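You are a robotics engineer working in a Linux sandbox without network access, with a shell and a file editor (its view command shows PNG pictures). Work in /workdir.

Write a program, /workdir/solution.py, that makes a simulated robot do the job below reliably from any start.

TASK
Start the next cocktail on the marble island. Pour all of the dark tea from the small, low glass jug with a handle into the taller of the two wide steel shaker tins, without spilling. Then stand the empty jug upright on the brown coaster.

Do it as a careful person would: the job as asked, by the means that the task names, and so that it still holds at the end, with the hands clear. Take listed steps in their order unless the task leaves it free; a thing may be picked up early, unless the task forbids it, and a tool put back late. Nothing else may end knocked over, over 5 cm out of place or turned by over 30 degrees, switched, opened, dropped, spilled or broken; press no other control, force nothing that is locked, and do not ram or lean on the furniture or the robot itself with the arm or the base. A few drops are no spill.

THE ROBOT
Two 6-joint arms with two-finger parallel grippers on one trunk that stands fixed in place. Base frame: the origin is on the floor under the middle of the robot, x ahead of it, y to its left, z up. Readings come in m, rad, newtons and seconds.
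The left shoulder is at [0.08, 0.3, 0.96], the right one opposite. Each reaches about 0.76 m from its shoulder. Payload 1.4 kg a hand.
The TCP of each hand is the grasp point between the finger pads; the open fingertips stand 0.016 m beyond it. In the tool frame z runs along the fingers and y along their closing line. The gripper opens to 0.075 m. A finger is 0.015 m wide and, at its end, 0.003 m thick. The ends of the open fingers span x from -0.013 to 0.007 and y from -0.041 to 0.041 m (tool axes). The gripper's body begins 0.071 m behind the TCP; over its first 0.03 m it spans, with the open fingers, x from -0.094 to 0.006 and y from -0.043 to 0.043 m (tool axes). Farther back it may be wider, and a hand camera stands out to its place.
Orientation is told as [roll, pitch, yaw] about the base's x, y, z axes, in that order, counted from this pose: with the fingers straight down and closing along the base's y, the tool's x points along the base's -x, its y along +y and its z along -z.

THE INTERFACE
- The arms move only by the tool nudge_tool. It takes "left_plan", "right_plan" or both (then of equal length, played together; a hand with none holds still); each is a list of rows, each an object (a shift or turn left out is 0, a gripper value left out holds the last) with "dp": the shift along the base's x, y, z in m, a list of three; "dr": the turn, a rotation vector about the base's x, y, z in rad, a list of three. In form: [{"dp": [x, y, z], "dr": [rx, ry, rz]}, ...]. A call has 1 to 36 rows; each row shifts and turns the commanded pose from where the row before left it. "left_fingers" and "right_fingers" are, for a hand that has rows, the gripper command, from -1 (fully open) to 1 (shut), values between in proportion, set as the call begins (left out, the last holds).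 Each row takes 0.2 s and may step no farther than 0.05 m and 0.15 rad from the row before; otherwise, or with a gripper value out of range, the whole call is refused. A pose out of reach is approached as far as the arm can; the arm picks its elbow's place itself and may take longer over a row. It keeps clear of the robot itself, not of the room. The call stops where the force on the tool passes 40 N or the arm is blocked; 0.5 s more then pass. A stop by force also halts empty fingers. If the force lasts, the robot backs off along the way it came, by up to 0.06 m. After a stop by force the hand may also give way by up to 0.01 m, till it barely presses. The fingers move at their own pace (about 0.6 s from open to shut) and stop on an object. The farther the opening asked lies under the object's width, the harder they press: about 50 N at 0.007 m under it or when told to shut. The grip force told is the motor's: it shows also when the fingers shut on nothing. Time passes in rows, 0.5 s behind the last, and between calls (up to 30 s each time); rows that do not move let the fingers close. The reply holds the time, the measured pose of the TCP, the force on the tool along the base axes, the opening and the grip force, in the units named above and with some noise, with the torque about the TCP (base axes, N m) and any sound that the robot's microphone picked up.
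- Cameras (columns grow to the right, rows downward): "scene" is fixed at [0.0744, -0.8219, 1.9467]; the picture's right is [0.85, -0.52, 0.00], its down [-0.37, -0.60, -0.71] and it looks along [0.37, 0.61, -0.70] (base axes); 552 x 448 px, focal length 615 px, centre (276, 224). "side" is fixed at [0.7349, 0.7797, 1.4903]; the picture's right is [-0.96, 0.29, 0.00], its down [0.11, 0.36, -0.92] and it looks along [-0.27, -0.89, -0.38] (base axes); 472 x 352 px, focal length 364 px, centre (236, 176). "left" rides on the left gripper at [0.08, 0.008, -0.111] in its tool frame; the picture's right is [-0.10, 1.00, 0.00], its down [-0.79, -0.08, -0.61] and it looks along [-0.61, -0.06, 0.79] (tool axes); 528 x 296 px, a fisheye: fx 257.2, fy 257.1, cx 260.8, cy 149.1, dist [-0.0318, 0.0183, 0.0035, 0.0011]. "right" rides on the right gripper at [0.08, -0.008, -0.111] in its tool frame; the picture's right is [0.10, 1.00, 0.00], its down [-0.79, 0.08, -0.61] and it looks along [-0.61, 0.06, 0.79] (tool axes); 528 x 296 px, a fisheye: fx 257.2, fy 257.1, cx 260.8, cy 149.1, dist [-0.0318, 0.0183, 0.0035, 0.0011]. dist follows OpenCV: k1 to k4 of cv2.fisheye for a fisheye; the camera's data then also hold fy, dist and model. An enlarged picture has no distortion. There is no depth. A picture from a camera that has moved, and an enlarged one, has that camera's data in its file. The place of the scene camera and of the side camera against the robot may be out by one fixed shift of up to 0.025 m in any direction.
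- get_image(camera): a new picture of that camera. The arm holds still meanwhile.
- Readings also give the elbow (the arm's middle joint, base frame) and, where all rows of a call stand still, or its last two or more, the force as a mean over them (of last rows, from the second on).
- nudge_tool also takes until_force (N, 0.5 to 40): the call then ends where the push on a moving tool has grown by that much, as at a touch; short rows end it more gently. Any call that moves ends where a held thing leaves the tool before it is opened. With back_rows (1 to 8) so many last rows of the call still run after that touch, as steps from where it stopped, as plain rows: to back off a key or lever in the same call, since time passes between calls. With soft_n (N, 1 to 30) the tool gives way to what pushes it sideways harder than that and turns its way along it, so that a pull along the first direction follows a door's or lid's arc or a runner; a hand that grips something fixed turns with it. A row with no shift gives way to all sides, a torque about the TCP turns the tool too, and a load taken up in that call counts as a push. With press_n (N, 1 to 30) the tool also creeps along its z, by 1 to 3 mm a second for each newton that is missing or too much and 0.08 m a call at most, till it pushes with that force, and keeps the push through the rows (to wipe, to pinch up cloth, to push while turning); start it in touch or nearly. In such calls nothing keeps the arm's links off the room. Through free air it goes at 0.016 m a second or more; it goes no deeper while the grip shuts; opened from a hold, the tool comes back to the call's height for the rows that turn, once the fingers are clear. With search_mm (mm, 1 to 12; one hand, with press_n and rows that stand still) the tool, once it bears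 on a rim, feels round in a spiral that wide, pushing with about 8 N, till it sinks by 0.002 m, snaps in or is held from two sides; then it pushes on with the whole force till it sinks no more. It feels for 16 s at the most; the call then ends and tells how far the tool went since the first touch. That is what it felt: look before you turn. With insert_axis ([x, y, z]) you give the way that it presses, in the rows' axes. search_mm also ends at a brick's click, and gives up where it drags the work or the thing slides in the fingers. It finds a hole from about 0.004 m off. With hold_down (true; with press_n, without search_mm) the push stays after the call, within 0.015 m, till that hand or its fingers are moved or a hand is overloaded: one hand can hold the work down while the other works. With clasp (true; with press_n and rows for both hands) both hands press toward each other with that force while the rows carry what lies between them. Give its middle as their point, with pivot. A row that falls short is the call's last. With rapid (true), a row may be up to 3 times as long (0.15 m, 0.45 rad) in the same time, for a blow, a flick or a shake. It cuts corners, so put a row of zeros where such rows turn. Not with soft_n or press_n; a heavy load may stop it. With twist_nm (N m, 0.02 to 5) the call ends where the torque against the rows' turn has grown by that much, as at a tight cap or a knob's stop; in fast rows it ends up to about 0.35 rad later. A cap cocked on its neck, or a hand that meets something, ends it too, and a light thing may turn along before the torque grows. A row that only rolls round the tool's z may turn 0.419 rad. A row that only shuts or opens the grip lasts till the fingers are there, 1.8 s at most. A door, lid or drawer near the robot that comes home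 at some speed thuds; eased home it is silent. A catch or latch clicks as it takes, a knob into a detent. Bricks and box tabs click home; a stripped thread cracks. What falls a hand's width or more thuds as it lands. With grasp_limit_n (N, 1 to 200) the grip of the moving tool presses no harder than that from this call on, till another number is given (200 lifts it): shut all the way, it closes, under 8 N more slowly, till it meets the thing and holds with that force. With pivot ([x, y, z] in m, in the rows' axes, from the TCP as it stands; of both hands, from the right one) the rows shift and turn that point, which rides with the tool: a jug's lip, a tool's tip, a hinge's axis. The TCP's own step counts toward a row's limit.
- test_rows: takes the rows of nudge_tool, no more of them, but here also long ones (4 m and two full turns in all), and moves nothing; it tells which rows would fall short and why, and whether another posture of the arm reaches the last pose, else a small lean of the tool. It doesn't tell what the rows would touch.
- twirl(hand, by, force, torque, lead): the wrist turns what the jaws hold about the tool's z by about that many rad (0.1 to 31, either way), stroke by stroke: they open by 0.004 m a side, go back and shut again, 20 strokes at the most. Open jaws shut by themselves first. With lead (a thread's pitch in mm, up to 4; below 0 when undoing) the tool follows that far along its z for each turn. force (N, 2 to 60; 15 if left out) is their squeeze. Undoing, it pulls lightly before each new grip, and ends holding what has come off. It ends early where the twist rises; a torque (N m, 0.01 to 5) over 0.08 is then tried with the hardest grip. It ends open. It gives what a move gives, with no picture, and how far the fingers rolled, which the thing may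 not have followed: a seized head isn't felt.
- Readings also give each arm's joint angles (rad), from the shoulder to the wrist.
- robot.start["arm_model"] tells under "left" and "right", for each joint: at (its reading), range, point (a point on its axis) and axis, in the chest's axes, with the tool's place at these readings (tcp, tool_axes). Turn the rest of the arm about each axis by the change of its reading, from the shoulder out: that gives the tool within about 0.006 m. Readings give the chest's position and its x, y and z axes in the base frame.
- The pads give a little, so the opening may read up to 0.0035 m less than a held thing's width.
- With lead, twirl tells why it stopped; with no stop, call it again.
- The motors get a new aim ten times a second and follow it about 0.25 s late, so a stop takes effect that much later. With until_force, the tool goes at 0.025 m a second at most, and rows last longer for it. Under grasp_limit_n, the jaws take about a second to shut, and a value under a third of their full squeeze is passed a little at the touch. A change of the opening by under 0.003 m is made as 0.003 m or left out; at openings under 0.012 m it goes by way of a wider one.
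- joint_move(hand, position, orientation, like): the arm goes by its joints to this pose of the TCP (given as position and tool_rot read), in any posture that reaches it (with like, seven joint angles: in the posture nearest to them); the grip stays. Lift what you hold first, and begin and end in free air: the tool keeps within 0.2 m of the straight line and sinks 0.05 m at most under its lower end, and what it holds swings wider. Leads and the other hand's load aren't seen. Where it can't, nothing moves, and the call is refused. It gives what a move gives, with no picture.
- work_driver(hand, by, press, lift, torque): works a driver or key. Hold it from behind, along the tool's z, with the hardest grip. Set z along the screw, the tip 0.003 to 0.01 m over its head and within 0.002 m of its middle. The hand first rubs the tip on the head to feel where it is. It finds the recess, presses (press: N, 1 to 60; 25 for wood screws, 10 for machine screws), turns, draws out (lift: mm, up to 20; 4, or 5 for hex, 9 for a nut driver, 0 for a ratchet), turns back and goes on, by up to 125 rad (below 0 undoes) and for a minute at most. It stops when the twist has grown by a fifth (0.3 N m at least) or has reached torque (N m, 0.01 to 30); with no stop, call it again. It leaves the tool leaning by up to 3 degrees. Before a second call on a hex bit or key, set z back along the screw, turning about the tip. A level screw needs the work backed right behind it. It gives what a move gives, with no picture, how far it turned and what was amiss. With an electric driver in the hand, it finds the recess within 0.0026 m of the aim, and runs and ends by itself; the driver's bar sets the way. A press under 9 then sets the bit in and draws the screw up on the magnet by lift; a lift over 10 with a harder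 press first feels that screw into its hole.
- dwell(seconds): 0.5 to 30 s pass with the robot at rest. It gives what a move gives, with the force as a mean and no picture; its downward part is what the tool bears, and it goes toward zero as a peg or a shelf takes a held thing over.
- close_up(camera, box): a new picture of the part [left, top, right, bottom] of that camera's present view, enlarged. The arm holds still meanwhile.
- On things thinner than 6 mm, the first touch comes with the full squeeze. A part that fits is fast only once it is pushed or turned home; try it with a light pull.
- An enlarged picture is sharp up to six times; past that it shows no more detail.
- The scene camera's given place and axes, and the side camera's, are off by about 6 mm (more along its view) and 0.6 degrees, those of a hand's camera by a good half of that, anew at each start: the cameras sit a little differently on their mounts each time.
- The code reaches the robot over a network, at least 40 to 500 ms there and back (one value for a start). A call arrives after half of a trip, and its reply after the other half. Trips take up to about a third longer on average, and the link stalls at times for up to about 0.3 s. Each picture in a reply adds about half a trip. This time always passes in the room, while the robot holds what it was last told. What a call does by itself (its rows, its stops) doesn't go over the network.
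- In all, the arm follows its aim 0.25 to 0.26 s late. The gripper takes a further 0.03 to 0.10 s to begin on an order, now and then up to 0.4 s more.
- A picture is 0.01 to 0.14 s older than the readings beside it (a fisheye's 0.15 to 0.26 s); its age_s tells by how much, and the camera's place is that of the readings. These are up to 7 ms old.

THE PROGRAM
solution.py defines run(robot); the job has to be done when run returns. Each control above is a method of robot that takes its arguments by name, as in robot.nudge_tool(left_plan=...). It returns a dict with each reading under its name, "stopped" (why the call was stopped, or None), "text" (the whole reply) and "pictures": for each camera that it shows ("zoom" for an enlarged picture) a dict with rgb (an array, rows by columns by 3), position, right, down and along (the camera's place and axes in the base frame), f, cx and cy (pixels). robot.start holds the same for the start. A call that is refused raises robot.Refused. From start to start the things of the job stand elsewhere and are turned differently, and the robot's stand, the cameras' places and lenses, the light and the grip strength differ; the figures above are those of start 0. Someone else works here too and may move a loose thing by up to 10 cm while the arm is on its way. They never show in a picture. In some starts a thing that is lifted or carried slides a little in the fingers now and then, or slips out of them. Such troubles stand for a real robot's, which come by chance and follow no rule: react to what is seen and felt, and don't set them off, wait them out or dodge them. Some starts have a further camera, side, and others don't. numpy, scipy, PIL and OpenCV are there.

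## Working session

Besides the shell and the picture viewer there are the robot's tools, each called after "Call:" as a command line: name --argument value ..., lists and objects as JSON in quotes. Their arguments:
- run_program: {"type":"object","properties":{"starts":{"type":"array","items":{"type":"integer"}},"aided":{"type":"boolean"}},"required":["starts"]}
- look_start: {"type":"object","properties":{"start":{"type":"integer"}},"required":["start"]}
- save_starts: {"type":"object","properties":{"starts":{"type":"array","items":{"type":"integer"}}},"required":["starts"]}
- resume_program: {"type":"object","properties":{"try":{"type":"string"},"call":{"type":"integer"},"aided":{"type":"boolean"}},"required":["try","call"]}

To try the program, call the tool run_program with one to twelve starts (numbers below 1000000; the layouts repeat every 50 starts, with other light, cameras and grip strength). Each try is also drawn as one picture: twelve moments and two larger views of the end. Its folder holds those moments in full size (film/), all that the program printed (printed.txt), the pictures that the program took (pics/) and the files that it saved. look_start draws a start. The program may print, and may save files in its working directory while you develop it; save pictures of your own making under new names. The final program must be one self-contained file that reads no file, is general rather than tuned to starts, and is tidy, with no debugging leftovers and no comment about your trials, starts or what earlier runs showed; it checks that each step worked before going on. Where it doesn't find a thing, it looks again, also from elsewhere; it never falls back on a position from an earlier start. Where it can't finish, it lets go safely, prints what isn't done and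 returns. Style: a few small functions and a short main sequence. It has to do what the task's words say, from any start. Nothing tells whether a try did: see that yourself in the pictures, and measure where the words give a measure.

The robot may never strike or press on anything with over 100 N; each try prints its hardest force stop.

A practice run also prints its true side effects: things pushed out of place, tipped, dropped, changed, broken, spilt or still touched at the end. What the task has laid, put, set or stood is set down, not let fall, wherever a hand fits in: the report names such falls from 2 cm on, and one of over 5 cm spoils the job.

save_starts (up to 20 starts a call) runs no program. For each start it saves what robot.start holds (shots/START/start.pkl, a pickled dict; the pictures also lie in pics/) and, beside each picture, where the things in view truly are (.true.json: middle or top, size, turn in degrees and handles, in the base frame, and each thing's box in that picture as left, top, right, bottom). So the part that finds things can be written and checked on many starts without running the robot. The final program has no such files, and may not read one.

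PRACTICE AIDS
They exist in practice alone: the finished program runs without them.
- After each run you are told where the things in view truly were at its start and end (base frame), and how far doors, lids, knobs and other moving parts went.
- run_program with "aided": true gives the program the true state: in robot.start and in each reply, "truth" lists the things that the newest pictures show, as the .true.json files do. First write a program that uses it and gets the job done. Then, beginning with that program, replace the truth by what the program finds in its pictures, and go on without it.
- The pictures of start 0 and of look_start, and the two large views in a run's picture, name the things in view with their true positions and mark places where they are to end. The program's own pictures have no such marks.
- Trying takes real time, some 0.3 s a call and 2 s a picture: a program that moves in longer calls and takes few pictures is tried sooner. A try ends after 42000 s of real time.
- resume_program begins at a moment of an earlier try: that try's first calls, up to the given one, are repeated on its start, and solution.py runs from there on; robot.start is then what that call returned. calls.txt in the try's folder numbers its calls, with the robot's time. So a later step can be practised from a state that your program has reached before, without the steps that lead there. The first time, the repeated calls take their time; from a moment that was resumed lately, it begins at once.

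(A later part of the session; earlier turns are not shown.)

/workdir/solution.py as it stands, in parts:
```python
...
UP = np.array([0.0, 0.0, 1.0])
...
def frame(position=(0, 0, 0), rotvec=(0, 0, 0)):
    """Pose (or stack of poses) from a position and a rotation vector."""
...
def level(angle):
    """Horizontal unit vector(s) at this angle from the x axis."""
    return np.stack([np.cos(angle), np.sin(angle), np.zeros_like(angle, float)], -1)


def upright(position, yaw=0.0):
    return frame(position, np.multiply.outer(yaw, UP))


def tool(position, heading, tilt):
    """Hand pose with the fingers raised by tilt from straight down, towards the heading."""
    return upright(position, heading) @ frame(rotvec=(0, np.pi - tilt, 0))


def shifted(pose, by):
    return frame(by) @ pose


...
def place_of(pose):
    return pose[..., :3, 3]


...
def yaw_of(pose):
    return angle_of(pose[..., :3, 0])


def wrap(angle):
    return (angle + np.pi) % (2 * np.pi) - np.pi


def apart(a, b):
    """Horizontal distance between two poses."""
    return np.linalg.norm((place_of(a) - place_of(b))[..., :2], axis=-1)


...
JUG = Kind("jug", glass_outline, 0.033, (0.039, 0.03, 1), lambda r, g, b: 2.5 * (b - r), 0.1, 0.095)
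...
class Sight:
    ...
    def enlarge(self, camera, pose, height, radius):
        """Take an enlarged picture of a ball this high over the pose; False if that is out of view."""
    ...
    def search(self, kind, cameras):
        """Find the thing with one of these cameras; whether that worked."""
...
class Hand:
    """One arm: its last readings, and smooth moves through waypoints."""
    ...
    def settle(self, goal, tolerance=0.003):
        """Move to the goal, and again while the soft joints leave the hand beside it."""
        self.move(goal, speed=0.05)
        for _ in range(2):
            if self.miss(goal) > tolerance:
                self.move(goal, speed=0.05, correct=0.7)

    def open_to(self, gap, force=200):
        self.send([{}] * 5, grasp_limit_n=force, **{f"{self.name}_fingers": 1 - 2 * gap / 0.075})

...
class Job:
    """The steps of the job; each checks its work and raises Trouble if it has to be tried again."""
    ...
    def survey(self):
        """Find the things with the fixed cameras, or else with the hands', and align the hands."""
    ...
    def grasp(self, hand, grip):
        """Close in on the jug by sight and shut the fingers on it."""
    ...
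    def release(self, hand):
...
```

View /workdir/v/m.png

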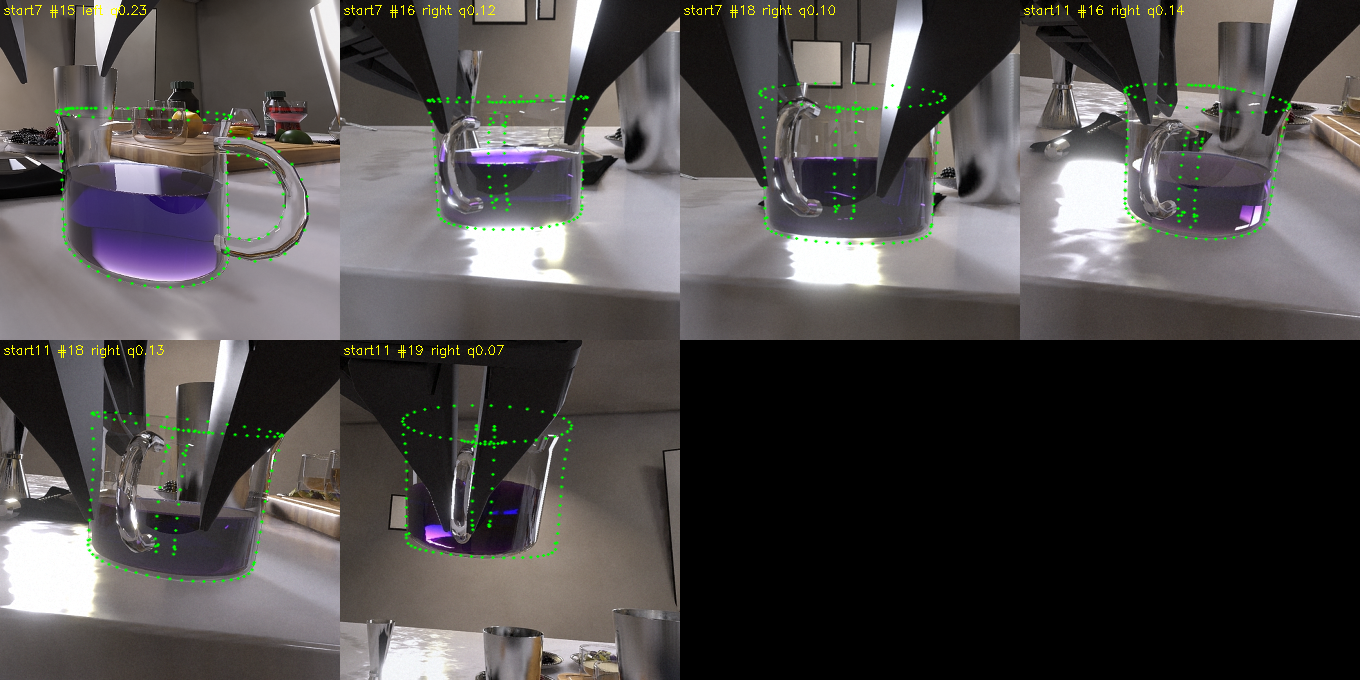

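```bash
cd /workdir; cat > exp4.py <<'E'

# ---- experiment: wall pinch placements
def run(robot):
    TR={}
    class R:
        Refused=robot.Refused; start=robot.start
        def __getattr__(s,n):
            def f(**k):
                r=getattr(robot,n)(**k)
                for t in r.get('truth') or []: TR[t['name']]=t
                return r
            return f
    mm=lambda v:(1000*np.asarray(v)).round().astype(int).tolist()
    rb=R(); job=Job(rb); sight=job.sight; right,left=job.right,job.left
    def true():
        sight.enlarge('left',sight.at[JUG],0.03,0.03); t=TR['small glass jug']; y=np.radians(t['yaw']); return upright(np.array(t['centre'])+0.01*level(y),y),t['tilt']
    job.survey(); _open=Hand.open_to
    for off,z,rad,op in [(-6,59,43,34),(0,59,43,34),(4,59,43,34),(0,59,43,22),(4,59,43,22),(-6,59,43,22),(8,59,43,26),(4,56,43,26),(2,62,43,26),(3,59,46,26)]:
        g=upright((0,0,0),np.radians(55))@frame((rad/1000,-off/1000,z/1000),(0,0.12,0))@tool((0,0,0),-np.pi/2,np.radians(60))
        try:
            left.open_to(op/1000); sight.search(JUG,sight.fixed); a,_=true()
            job.grasp(left,g); b,t=true(); fr=upright((0,0,0),yaw_of(job.origin)+np.radians(55))[:3,:3]
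            miss=(place_of(left.pose)-place_of(job.origin@g))@fr; gap=left.gap
            left.open_to(0,force=3); left.open_to(0.022); left.settle(shifted(left.pose,0.045*UP),0.012); c,_=true()
            print((off,z,rad,op),'turn',round(np.degrees(wrap(yaw_of(b)-yaw_of(a)))),'shift r,back',mm((place_of(b)-place_of(a))@fr)[:2],'tilt',t,'miss',mm(miss),'gap',mm(gap),'release',round(np.degrees(wrap(yaw_of(c)-yaw_of(b)))),mm(apart(b,c)))
        except Trouble as e: print((off,z,rad,op),e); job.release(left)
E
cat src/[a-e]_*.py exp4.py > solution.py
```

```text
(no output)
```

Call:
run_program --starts '[31,3]' --aided true

```text
start 31: the program ran to its end; ended at 425 s after 259 calls; force stops 0; side effects: none; picture: runs/035_start31/film.png
truly, at the start (base frame, m): small glass jug middle [0.563, -0.005, 0.948], turned 49.0 degrees; large shaker tin middle [0.635, -0.222, 1.003], turned -11.0 degrees; coaster middle [0.547, 0.205, 0.918], turned 5.0 degrees; vodka bottle middle [0.68, 0.293, 1.067], turned 82.0 degrees; tall cocktail glass middle [0.65, -0.473, 0.994], turned 90.0 degrees; tall cocktail glass middle [0.646, -0.572, 0.994], turned 90.0 degrees; long bar spoon middle [0.807, 0.123, 0.921], turned -175.0 degrees; wooden cork stopper middle [0.68, 0.293, 1.219], turned 82.0 degrees; steel jigger middle [0.814, 0.172, 0.976], turned 90.0 degrees; black napkin middle [0.778, 0.076, 0.917], its own corners [[0.871, 0.01, 0.916], [0.872, 0.016, 0.917], [0.864, 0.014, 0.918], [0.864, 0.016, 0.919]], 26% lying open
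truly, at the end (base frame, m): small glass jug middle [0.549, 0.006, 0.948], turned -12.0 degrees; large shaker tin middle [0.635, -0.222, 1.003], turned -11.0 degrees; coaster middle [0.547, 0.205, 0.918], turned 5.0 degrees; black napkin middle [0.778, 0.076, 0.917], its own corners [[0.871, 0.01, 0.916], [0.872, 0.016, 0.917], [0.864, 0.014, 0.918], [0.864, 0.016, 0.919]], 26% lying open; long bar spoon middle [0.807, 0.123, 0.921], turned -175.0 degrees; small shaker tin middle [0.796, -0.037, 0.977], turned 90.0 degrees; wide glass lid middle [0.809, 0.066, 0.935], turned 90.0 degrees; steel jigger middle [0.814, 0.172, 0.976], turned 90.0 degrees; vodka bottle middle [0.68, 0.293, 1.067], turned 82.0 degrees; island barware drawer middle [0.748, -0.025, 0.763], slid to 0.0 (shut 0.0, open 0.4); blueberry middle [0.902, -0.028, 0.932], turned 165.0 degrees; blueberry middle [0.903, -0.041, 0.929], turned -41.0 degrees; sugar syrup cup middle [0.841, -0.194, 0.965], turned 90.0 degrees; wooden cork stopper middle [0.68, 0.293, 1.219], turned 82.0 degrees; blueberry middle [0.914, -0.064, 0.929], turned 9.0 degrees; blackberry middle [0.936, -0.007, 0.933], turned 115.0 degrees
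truly, parts that move: island barware drawer slides from 0 (shut) to 400 (open) mm: 0 at the start, 0 to 0 on the way, 0 at the end
(-6, 59, 43, 34) turn -17 shift r,back [-2, 8] tilt 2 miss [-8, -4, 7] gap 8 release 0 2
(0, 59, 43, 34) turn -14 shift r,back [-1, 7] tilt 2 miss [-6, -4, 6] gap 9 release 0 1
(4, 59, 43, 34) turn -3 shift r,back [-1, -1] tilt 6 miss [-5, -4, 10] gap 8 release 2 3
(0, 59, 43, 22) turn -7 shift r,back [-1, 3] tilt 1 miss [-3, -4, 7] gap 8 release 1 2
(4, 59, 43, 22) turn -4 shift r,back [-2, 0] tilt 4 miss [-4, -5, 9] gap 8 release 2 3
(-6, 59, 43, 22) turn -18 shift r,back [-3, 9] tilt 1 miss [-3, -4, 7] gap 7 release 1 2
(8, 59, 43, 26) turn 3 shift r,back [0, -6] tilt 1 miss [1, -3, 7] gap 7 release 0 1
(4, 56, 43, 26) turn -6 shift r,back [-1, 2] tilt 4 miss [-4, -4, 9] gap 9 release 2 3
(2, 62, 43, 26) turn 0 shift r,back [-1, -2] tilt 2 miss [-1, -4, 8] gap 7 release 1 2
(3, 59, 46, 26) turn -5 shift r,back [0, 2] tilt 2 miss [-3, -4, 5] gap 9 release 1 2

start 3: the program ran to its end; ended at 393 s after 244 calls; force stops 0; side effects: none; picture: runs/035_start3/film.png
truly, at the start (base frame, m): small glass jug middle [0.554, -0.018, 0.948], turned 43.0 degrees; large shaker tin middle [0.567, -0.2, 1.003], turned 87.0 degrees; coaster middle [0.55, 0.249, 0.918], turned -46.0 degrees; vodka bottle middle [0.68, 0.293, 1.067], turned 82.0 degrees; tall cocktail glass middle [0.65, -0.473, 0.994], turned 90.0 degrees; tall cocktail glass middle [0.646, -0.572, 0.994], turned 90.0 degrees; long bar spoon middle [0.807, 0.123, 0.921], turned -175.0 degrees; wooden cork stopper middle [0.68, 0.293, 1.219], turned 82.0 degrees; steel jigger middle [0.814, 0.172, 0.976], turned 90.0 degrees; black napkin middle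 [0.778, 0.076, 0.917], its own corners [[0.871, 0.01, 0.916], [0.872, 0.016, 0.917], [0.864, 0.014, 0.918], [0.864, 0.016, 0.919]], 26% lying open
truly, at the end (base frame, m): small glass jug middle [0.593, -0.004, 0.948], turned 65.0 degrees; large shaker tin middle [0.567, -0.2, 1.003], turned 87.0 degrees; coaster middle [0.55, 0.249, 0.918], turned -46.0 degrees; black napkin middle [0.778, 0.076, 0.917], its own corners [[0.871, 0.01, 0.916], [0.872, 0.016, 0.917], [0.864, 0.014, 0.918], [0.864, 0.016, 0.919]], 26% lying open; long bar spoon middle [0.807, 0.123, 0.921], turned -175.0 degrees; small shaker tin middle [0.796, -0.037, 0.977], turned 90.0 degrees; wide glass lid middle [0.809, 0.066, 0.935], turned 90.0 degrees; vodka bottle middle [0.68, 0.293, 1.067], turned 82.0 degrees; steel jigger middle [0.814, 0.172, 0.976], turned 90.0 degrees; island barware drawer middle [0.748, -0.025, 0.763], slid to 0.0 (shut 0.0, open 0.4); wooden cork stopper middle [0.68, 0.293, 1.219], turned 82.0 degrees; blueberry middle [0.902, -0.028, 0.932], turned 165.0 degrees; blueberry middle [0.918, -0.005, 0.929], turned 53.0 degrees; sugar syrup cup middle [0.841, -0.194, 0.965], turned 90.0 degrees; blueberry middle [0.922, -0.041, 0.93], turned 149.0 degrees; blackberry middle [0.936, -0.007, 0.933], turned 115.0 degrees
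truly, parts that move: island barware drawer slides from 0 (shut) to 400 (open) mm: 0 at the start, 0 to 0 on the way, 0 at the end
(-6, 59, 43, 34) turn -2 shift r,back [-2, -1] tilt 1 miss [-5, -4, 6] gap 7 release 0 1
(0, 59, 43, 34) turn 2 shift r,back [1, -3] tilt 1 miss [-3, -3, 4] gap 7 release -1 1
(4, 59, 43, 34) turn 6 shift r,back [0, -6] tilt 0 miss [-3, -2, 4] gap 7 release 0 0
(0, 59, 43, 22) turn 2 shift r,back [-2, -4] tilt 2 miss [-6, -3, 6] gap 6 release 0 1
(4, 59, 43, 22) turn 6 shift r,back [0, -8] tilt 2 miss [-4, -3, 5] gap 7 release 0 0
(-6, 59, 43, 22) turn -8 shift r,back [-1, 3] tilt 1 miss [-5, -2, 2] gap 8 release 0 1
(8, 59, 43, 26) turn 13 shift r,back [-3, -11] tilt 1 miss [-6, -2, 5] gap 6 release 0 1
(4, 56, 43, 26) turn 1 shift r,back [2, -2] tilt 1 miss [-4, -1, 3] gap 10 release 0 1
(2, 62, 43, 26) turn 3 shift r,back [2, -3] tilt 1 miss [-3, -1, 0] gap 7 release 0 0
(3, 59, 46, 26) turn 0 shift r,back [3, -2] tilt 0 miss [-5, -1, 2] gap 7 release 0 1
```

```bash
cd /workdir && ls && cat mk.sh && wc -l src/*.py && cat src/a_geom.py
```

```text
aided_main.py
bench.py
brief.py
collect_main.py
dev_head.py
dv.py
e1.py
e2.py
e3.py
ed.py
exp1.py
exp2.py
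exp3.py
exp4.py
feas.py
feas2.py
fit0.py
harness.py
kin.py
lay.py
mk.sh
mont.py
ov.py
pics
runs
shots
show.py
solution.py
src
src_v1
src_v2
start0
survey_main.py
t1.py
t10.py
t11.py
t12.py
t13.py
t14.py
t15.py
t16.py
t17.py
t18.py
t19.py
t2.py
t20.py
t21.py
t22.py
t23.py
t24.py
t25.py
t26.py
t27.py
t3.py
t4.py
t5.py
t6.py
t7.py
t8.py
t9.py
tplan.py
v
#!/bin/bash
cd /workdir; if [ "$1" = final ]; then cat src/[a-e]_*.py > solution.py; else cat src/[a-e]_*.py harness.py > solution.py; fi; python -c "import solution" && wc -l solution.py
  339 src/a_geom.py
  156 src/b_fit.py
  169 src/c_find.py
  125 src/d_hand.py
  244 src/e_job.py
 1033 total
"""Pour the tea from the glass jug into the tall shaker tin, then stand the jug on the coaster.

The jug is wider than the gripper opens, so it is held by its handle and tipped sideways. If the
handle does not face the pouring hand, the jug is first turned on the counter. Poses are 4x4
matrices in the base frame; a thing's origin is the middle of its foot, and the jug's x axis points
from the handle to the spout.
"""
from contextlib import suppress
from itertools import product
from typing import Callable, NamedTuple

import cv2
import numpy as np
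from scipy.spatial.transform import Rotation

UP = np.array([0.0, 0.0, 1.0])
COUNTER_Z = 0.915
JUG_RIM, JUG_WALL, JUG_HEIGHT = 0.046, 0.041, 0.066
TIN_RIM, TIN_HEIGHT = 0.0465, 0.175
COASTER_RADIUS, COASTER_HEIGHT = 0.05, 0.006
SHOULDERS = {"left": np.array([0.06, 0.3, 0.96]), "right": np.array([0.06, -0.3, 0.96])}
CLEARANCE = 0.015
OPENING = 0.034


class Trouble(Exception):
    """A step did not work."""


# ---------------------------------------------------------------- poses

def frame(position=(0, 0, 0), rotvec=(0, 0, 0)):
    """Pose (or stack of poses) from a position and a rotation vector."""
    position, rotvec = np.broadcast_arrays(np.asarray(position, float), np.asarray(rotvec, float))
    stack = position.shape[:-1]
    pose = np.zeros(stack + (4, 4))
    pose[..., :3, :3] = Rotation.from_rotvec(rotvec.reshape(-1, 3).copy()).as_matrix().reshape(stack + (3, 3))
    pose[..., :3, 3], pose[..., 3, 3] = position, 1
    return pose


def level(angle):
    """Horizontal unit vector(s) at this angle from the x axis."""
    return np.stack([np.cos(angle), np.sin(angle), np.zeros_like(angle, float)], -1)


def upright(position, yaw=0.0):
    return frame(position, np.multiply.outer(yaw, UP))


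def tool(position, heading, tilt):
    """Hand pose with the fingers raised by tilt from straight down, towards the heading."""
    return upright(position, heading) @ frame(rotvec=(0, np.pi - tilt, 0))


def shifted(pose, by):
    return frame(by) @ pose


def apply(pose, points):
    return points @ pose[..., :3, :3].swapaxes(-1, -2) + pose[..., None, :3, 3]


def place_of(pose):
    return pose[..., :3, 3]


def angle_of(vector):
    return np.arctan2(vector[..., 1], vector[..., 0])


def yaw_of(pose):
    return angle_of(pose[..., :3, 0])


def wrap(angle):
    return (angle + np.pi) % (2 * np.pi) - np.pi


def apart(a, b):
    """Horizontal distance between two poses."""
    return np.linalg.norm((place_of(a) - place_of(b))[..., :2], axis=-1)


def bearing(hand, pose):
    """Direction in which the pose lies from this hand's shoulder."""
    return angle_of(place_of(pose) - hand.shoulder)


def stood_up(pose, point):
    """The pose made upright, with this point of it left in place."""
    turned = upright((0, 0, 0), yaw_of(pose))
    return shifted(turned, (apply(pose, point) - apply(turned, point))[0])


def drawn_back(pose, by, up=0.0):
    """The hand's pose moved back from where its fingers point, and up."""
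    return shifted(pose, up * UP - by * level(angle_of(pose[..., :3, 2])))


def drawn_in(hand, pose, by, up=0.0):
    """The pose moved towards this hand's shoulder, and up."""
    return shifted(pose, up * UP - by * level(bearing(hand, pose)))


def step_between(a, b):
    """Shift and turn (base axes) that lead from pose a to pose b."""
    turn = b[..., :3, :3] @ a[..., :3, :3].swapaxes(-1, -2)
    return place_of(b) - place_of(a), Rotation.from_matrix(turn).as_rotvec()


def along(waypoints, at):
    """Poses on the straight legs through the waypoints, at these fractional indices."""
    waypoints = np.asarray(waypoints)
    leg = np.minimum(np.asarray(at).astype(int), len(waypoints) - 2)
    shift, turn = step_between(waypoints[leg], waypoints[leg + 1])
    part = (at - leg)[:, None]
    poses = frame(rotvec=part * turn) @ waypoints[leg]
    poses[:, :3, 3] = place_of(waypoints[leg]) + part * shift
    return poses


# ---------------------------------------------------------------- reach and clearance

HAND_BALLS = np.array([
    [-0.003, 0, 0.0, 0.02], [-0.02, 0, -0.035, 0.035], [-0.02, 0, -0.075, 0.05], [-0.065, 0, -0.07, 0.05],
    [-0.044, 0, -0.125, 0.04], [-0.044, 0, -0.17, 0.05], [0.08, 0, -0.111, 0.018], [0.04, 0, -0.115, 0.012]])
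JUG_POINTS = np.concatenate([radius * level(np.linspace(0, 2 * np.pi, 16, endpoint=False)) + height * UP
                             for radius, height in ((JUG_WALL, 0), (JUG_WALL, 0.03), (JUG_RIM, JUG_HEIGHT))])


def arm_slack(hand, poses):
    """Reach to spare in m (0.1 m for each rad to a joint's end), and balls round the forearm."""
    upper, fore, link = 0.264, 0.2522, 0.0737
    wrist = place_of(poses) - 0.044 * poses[..., :3, 0] - 0.167 * poses[..., :3, 2] - hand.shoulder
    out = level(angle_of(wrist))
    across = np.cross(UP, out)
    fingers, camera_side = poses[..., :3, 2], poses[..., :3, 0]
    pitch = np.arctan2((fingers * out).sum(-1), fingers[..., 2]) % (2 * np.pi)
    sway = np.arcsin(np.clip((fingers * across).sum(-1), -1, 1))
    forward = (wrist * out).sum(-1) - 0.02 - link * np.sin(pitch)
    height = wrist[..., 2] - link * np.cos(pitch)
    span = np.hypot(forward, height)
    bend = np.arccos(np.clip((span ** 2 - upper ** 2 - fore ** 2) / (2 * upper * fore), -1, 1))
    lean = np.arctan2(forward, height) - np.arctan2(fore * np.sin(bend), upper + fore * np.cos(bend))
    unrolled = np.cos(pitch)[..., None] * out - np.sin(pitch)[..., None] * UP
    roll = np.arccos(np.clip((camera_side * unrolled).sum(-1), -1, 1))
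    joints = np.minimum.reduce([1.536 - abs(pitch - lean - bend - 0.24), 1.536 - abs(sway), 2.059 - roll, 2.8 - bend])
    slope = np.sin(lean + bend)[..., None] * out + np.cos(lean + bend)[..., None] * UP
    end = hand.shoulder + (0.02 + forward[..., None]) * out + height[..., None] * UP
    forearm = np.stack([end - back * slope for back in (0.0, 0.07, 0.14)], -2)
    return np.minimum(upper + fore - span, 0.1 * joints), forearm


def gap_to(posts, points, radii=0.0):
    """Least distance from balls to upright cylinders (x, y, radius, top)."""
    gap = np.full(points.shape[:-2], np.inf)
    for x, y, radius, top in posts:
        beside, above = np.hypot(points[..., 0] - x, points[..., 1] - y) - radius, points[..., 2] - top
        distance = np.hypot(np.maximum(beside, 0), np.maximum(above, 0)) + np.minimum(np.maximum(beside, above), 0)
        gap = np.minimum(gap, (distance - radii).min(-1))
    return gap


def margin(hand, poses, posts):
    """How safely the arm takes these poses, in m: below 0 it falls short or comes too near a post."""
    slack, forearm = arm_slack(hand, poses)
    gap = np.minimum(gap_to(posts, apply(poses, HAND_BALLS[:, :3]), HAND_BALLS[:, 3]), gap_to(posts, forearm, 0.04))
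    return np.minimum(slack - 0.004, gap - CLEARANCE)


def risk_of(margins):
    return np.exp(np.minimum(-margins / 0.008, 20))


def path_risk(hand, waypoints, posts):
    """The least margin on a path, for the arm and the jug if it is held, and how long the path runs tight."""
    poses = along(waypoints, np.linspace(0, len(waypoints) - 1, 12 * len(waypoints)))
    margins = margin(hand, poses[2:], posts)
    if hand.grip is not None:
        margins = np.minimum(margins, gap_to(posts, apply(poses[2:] @ np.linalg.inv(hand.grip), JUG_POINTS)) - 0.008)
    lengths = np.linalg.norm(np.diff(place_of(poses[1:]), axis=0), axis=1)
    return margins.min(), lengths @ (np.maximum(0.025 - margins, 0) + 0.003) ** 2


# ---------------------------------------------------------------- grips: the hand's pose in the jug's frame

def wall_grip(angle, side):
    """A pinch on the wall at this angle from the spout, with the fingers pointing along it to one side."""
    return (upright((0, 0, 0), angle) @ frame((0.043, -0.006 * side, 0.059), (0, 0.12, 0))
            @ tool((0, 0, 0), side * np.pi / 2, np.radians(60)))


GRIP_TILT = np.radians(52)
HANDLE_GRIP = tool((-0.062, 0, 0.029), 0.0, GRIP_TILT)
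WALL_GRIPS = [wall_grip(angle, side) for angle in np.radians(np.r_[-135:-34:10, 35:136:10]) for side in (1, -1)]
HELPER_GRIPS = [wall_grip(angle, -1) for angle in np.radians([45, 55])]


def levelled(grip):
    """The grip as it is once the jug has swung back upright about the pinch."""
    return tool(place_of(grip), angle_of(grip[:3, 2]), GRIP_TILT)


def droop(grip):
    """How far the jug's foot hangs down for having swung about the pinch."""
    return -apply(levelled(grip) @ np.linalg.inv(grip), JUG_POINTS)[:, 2].min()


def has_slid(grip):
    """Whether the handle no longer lies well between the fingers."""
    shift, turn = step_between(HANDLE_GRIP, grip)
    return np.linalg.norm(shift) > 0.012 or np.linalg.norm(turn) > 0.35


def way_in(hand, jugs, grip):
    """The hand's poses for taking the jug: looking at it, just clear of it, and gripping it."""
    at = jugs @ grip
    far, near = ((0.05, 0.05), (0.03, 0.012)) if grip is HANDLE_GRIP else ((0.075, 0.045), (0.02, 0.035))
    return np.array([drawn_in(hand, drawn_back(at, *far), 0.025), drawn_back(at, *near), at])


def hold_margin(hand, jugs, grip, posts):
    return margin(hand, way_in(hand, jugs, grip), posts).min(0)


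# ---------------------------------------------------------------- plans

NOSE_UP = np.array([0.0, -0.21, 0.0])    # carried like this, the jug goes farther than when it is level
TURNS = np.radians(np.arange(0, 360, 7.5))
POUR_TILTS = np.radians(np.arange(0, 121, 10.0))
LIP_HEIGHTS = np.array([0.108, 0.105, 0.097, 0.086, 0.074, 0.061, 0.047, 0.035, 0.025, 0.02, 0.019, 0.021, 0.025])
LIP_LEADS = np.array([0.0, 0.005, 0.009, 0.011, 0.011, 0.01, 0.008, 0.004, 0.0, 0.0, 0.0, 0.0, 0.0])


def pour_poses(hand, tin, headings, swings, short):
    """Jug poses that tip it to its right with the lip over the tin's middle.

    The heading and the lip's place on the rim (its swing towards the spout) each run from a first
    to a last value; short draws the lip towards the arm till the tea begins to flow. At first the
    lip leads the middle, so that drops which run down the jug's side fall into the tin too.
    """
    part = np.linspace(0, 1, len(POUR_TILTS))
    heading = headings[0] + part * (headings[1] - headings[0])
    lip_angle = swings[0] + part * (swings[1] - swings[0]) - np.pi / 2
    outward = level(heading + lip_angle)
    pulled = np.interp(POUR_TILTS, np.radians([0, 20, 40]), [0.045 + short, short, 0])
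    lip = (place_of(tin) + np.outer(TIN_HEIGHT + LIP_HEIGHTS, UP) + LIP_LEADS[:, None] * outward
           - np.outer(pulled, level(bearing(hand, tin))))
    tipped = frame(lip, POUR_TILTS[:, None] * np.cross(UP, outward))
    raised = frame(rotvec=np.outer(np.interp(POUR_TILTS, np.radians([10, 50]), [1, 0]), NOSE_UP))
    return tipped @ upright((0, 0, 0), heading) @ raised @ frame(-JUG_RIM * level(lip_angle) - JUG_HEIGHT * UP)


def plan_pour(hand, tin, posts):
    """The jug's poses for the pour that leaves the arm most to spare, and their margin."""
    headings = bearing(hand, tin) + np.radians([-45, -30, -20, -10, 0, 15])
    options = list(product(product(headings, headings), product(np.radians([-50, -35, -20]), np.radians([-20, -10, 0])),
                           (0.0, 0.015, 0.03)))
    jugs = np.array([pour_poses(hand, tin, *option) for option in options])
    margins = margin(hand, jugs @ hand.grip, posts)
    strain = np.array([15 * short + 0.3 * abs(h[1] - h[0]) - 0.2 * s[0] for h, s, short in options])
    best = np.argmin(risk_of(margins).sum(-1) + strain)
    return jugs[best], margins[best].min()


def beside(hand, tin):
    """The jug's pose a little above the tin and to its left, from where the hand sees the tin's mouth."""
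    radial = bearing(hand, tin)
    place = place_of(tin) + (TIN_HEIGHT + 0.04) * UP - 0.07 * level(radial) + 0.09 * level(radial + np.pi / 2)
    return upright(place, radial) @ frame(rotvec=NOSE_UP)


def overhead(hand, pose):
    """The jug's pose over this place, higher than the tin and within the arm's reach."""
    reach = min(np.linalg.norm((place_of(pose) - hand.shoulder)[:2]), 0.56)
    place = hand.shoulder + reach * level(bearing(hand, pose))
    return upright([*place[:2], COUNTER_Z + TIN_HEIGHT + 0.04], bearing(hand, pose)) @ frame(rotvec=NOSE_UP)


def free_poses(jug, tin, coaster):
    """The jug's own pose, and others near it in the strip between tin and coaster."""
    x, y, z = place_of(jug)
    nearest = min(x, place_of(coaster)[0] + 0.03)
    spots = upright([(u, y + v, z) for u in np.linspace(nearest, x, 3) for v in np.arange(-0.09, 0.091, 0.03)])
    free = (apart(spots, tin) > 0.15) & (apart(spots, coaster) > 0.115)
    between = (place_of(spots)[:, 1] > place_of(tin)[1]) & (place_of(spots)[:, 1] < place_of(coaster)[1])
    places = [place_of(jug), *place_of(spots[free & between])]
    return upright(np.repeat(places, len(TURNS), 0), np.tile(yaw_of(jug) + TURNS, len(places)))


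def plan_move(jugs, hands, needs, posts, holder=None):
    """The next step on the safest way from the first of these poses to one where each hand can take a grip it needs.

    Gives a hand (the holder, if one has the handle now), its grip and the pose to move the jug to,
    or None if the jug is best taken as it stands.
    """
    def risks(hand, grip):
        return risk_of(hold_margin(hand, jugs, grip, posts))

    holds = list(product(hands, [HANDLE_GRIP] + WALL_GRIPS))
    risk = np.array([risks(hand, grip) + 0.05 * (grip is not HANDLE_GRIP) for hand, grip in holds])
    to_come = at_once = sum(np.min([risks(hand, grip) for grip in grips], 0) for hand, grips in needs.items())
    for _ in range(4):
        roughly = sum(np.roll(to_come.reshape(-1, len(TURNS)), by, 1) for by in range(-2, 3)).ravel() / 5
        to_come = np.minimum(to_come, (0.15 + risk + (risk + roughly).min(1, keepdims=True)).min(0))
    onward = risk + roughly + 0.3 * apart(jugs, jugs[0]) + 0.005 * abs(wrap(yaw_of(jugs) - yaw_of(jugs[0])))
    total = 0.15 + risk[:, 0] + onward.min(1)
    if holder is not None:
        total[[hand is not holder or grip is not HANDLE_GRIP for hand, grip in holds]] = np.inf
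    elif at_once[0] <= total.min():
        return None
    best = np.argmin(total)
    return *holds[best], jugs[np.argmin(onward[best])]


def plan_lift(hand, helper, pinch, jug, tin, posts):
    """The jug's poses for two hands: raised clear of the tin, then as far towards it as the helper reaches."""
    def margins(jugs):
        return np.minimum.reduce([
            margin(hand, jugs @ hand.grip, posts), margin(helper, jugs @ pinch, posts),
            margin(helper, shifted(jugs @ pinch, 0.05 * UP), posts), gap_to(posts, apply(jugs, JUG_POINTS)) - 0.015])

    goal, parts = beside(hand, tin), np.linspace(0, 1, 11)
    tops = [upright((jug[0, 3] - back, jug[1, 3] + aside, goal[2, 3]), (yaw_of(jug) + yaw_of(goal)) / 2) @ frame(rotvec=NOSE_UP)
            for back, aside in product(np.arange(0, 0.16, 0.025), np.arange(-0.1, 0.11, 0.025))]
    top = min(tops, key=lambda top: risk_of(margins(along([jug, top], parts))).sum() + 2 * apart(top, goal))
    onward = along([top, goal], parts)
    return [top, onward[np.cumprod(margins(onward[1:]) > 0.01).sum()]]


def plan_landing(hand, coaster, posts):
    """The jug's pose on the coaster that this arm reaches best, and its margin."""
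    radial = bearing(hand, coaster)
    turn, short = np.array(list(product(np.radians(np.arange(-40, 41, 5.0)), (-0.002, 0.003)))).T
    jugs = upright(place_of(coaster) + COASTER_HEIGHT * UP - np.outer(short, level(radial)), radial + turn)
    margins = hold_margin(hand, jugs, HANDLE_GRIP, posts)
    best = np.argmax(np.minimum(margins, 0.02) - 0.5 * short - 0.002 * abs(turn))
    return jugs[best], margins[best]
```

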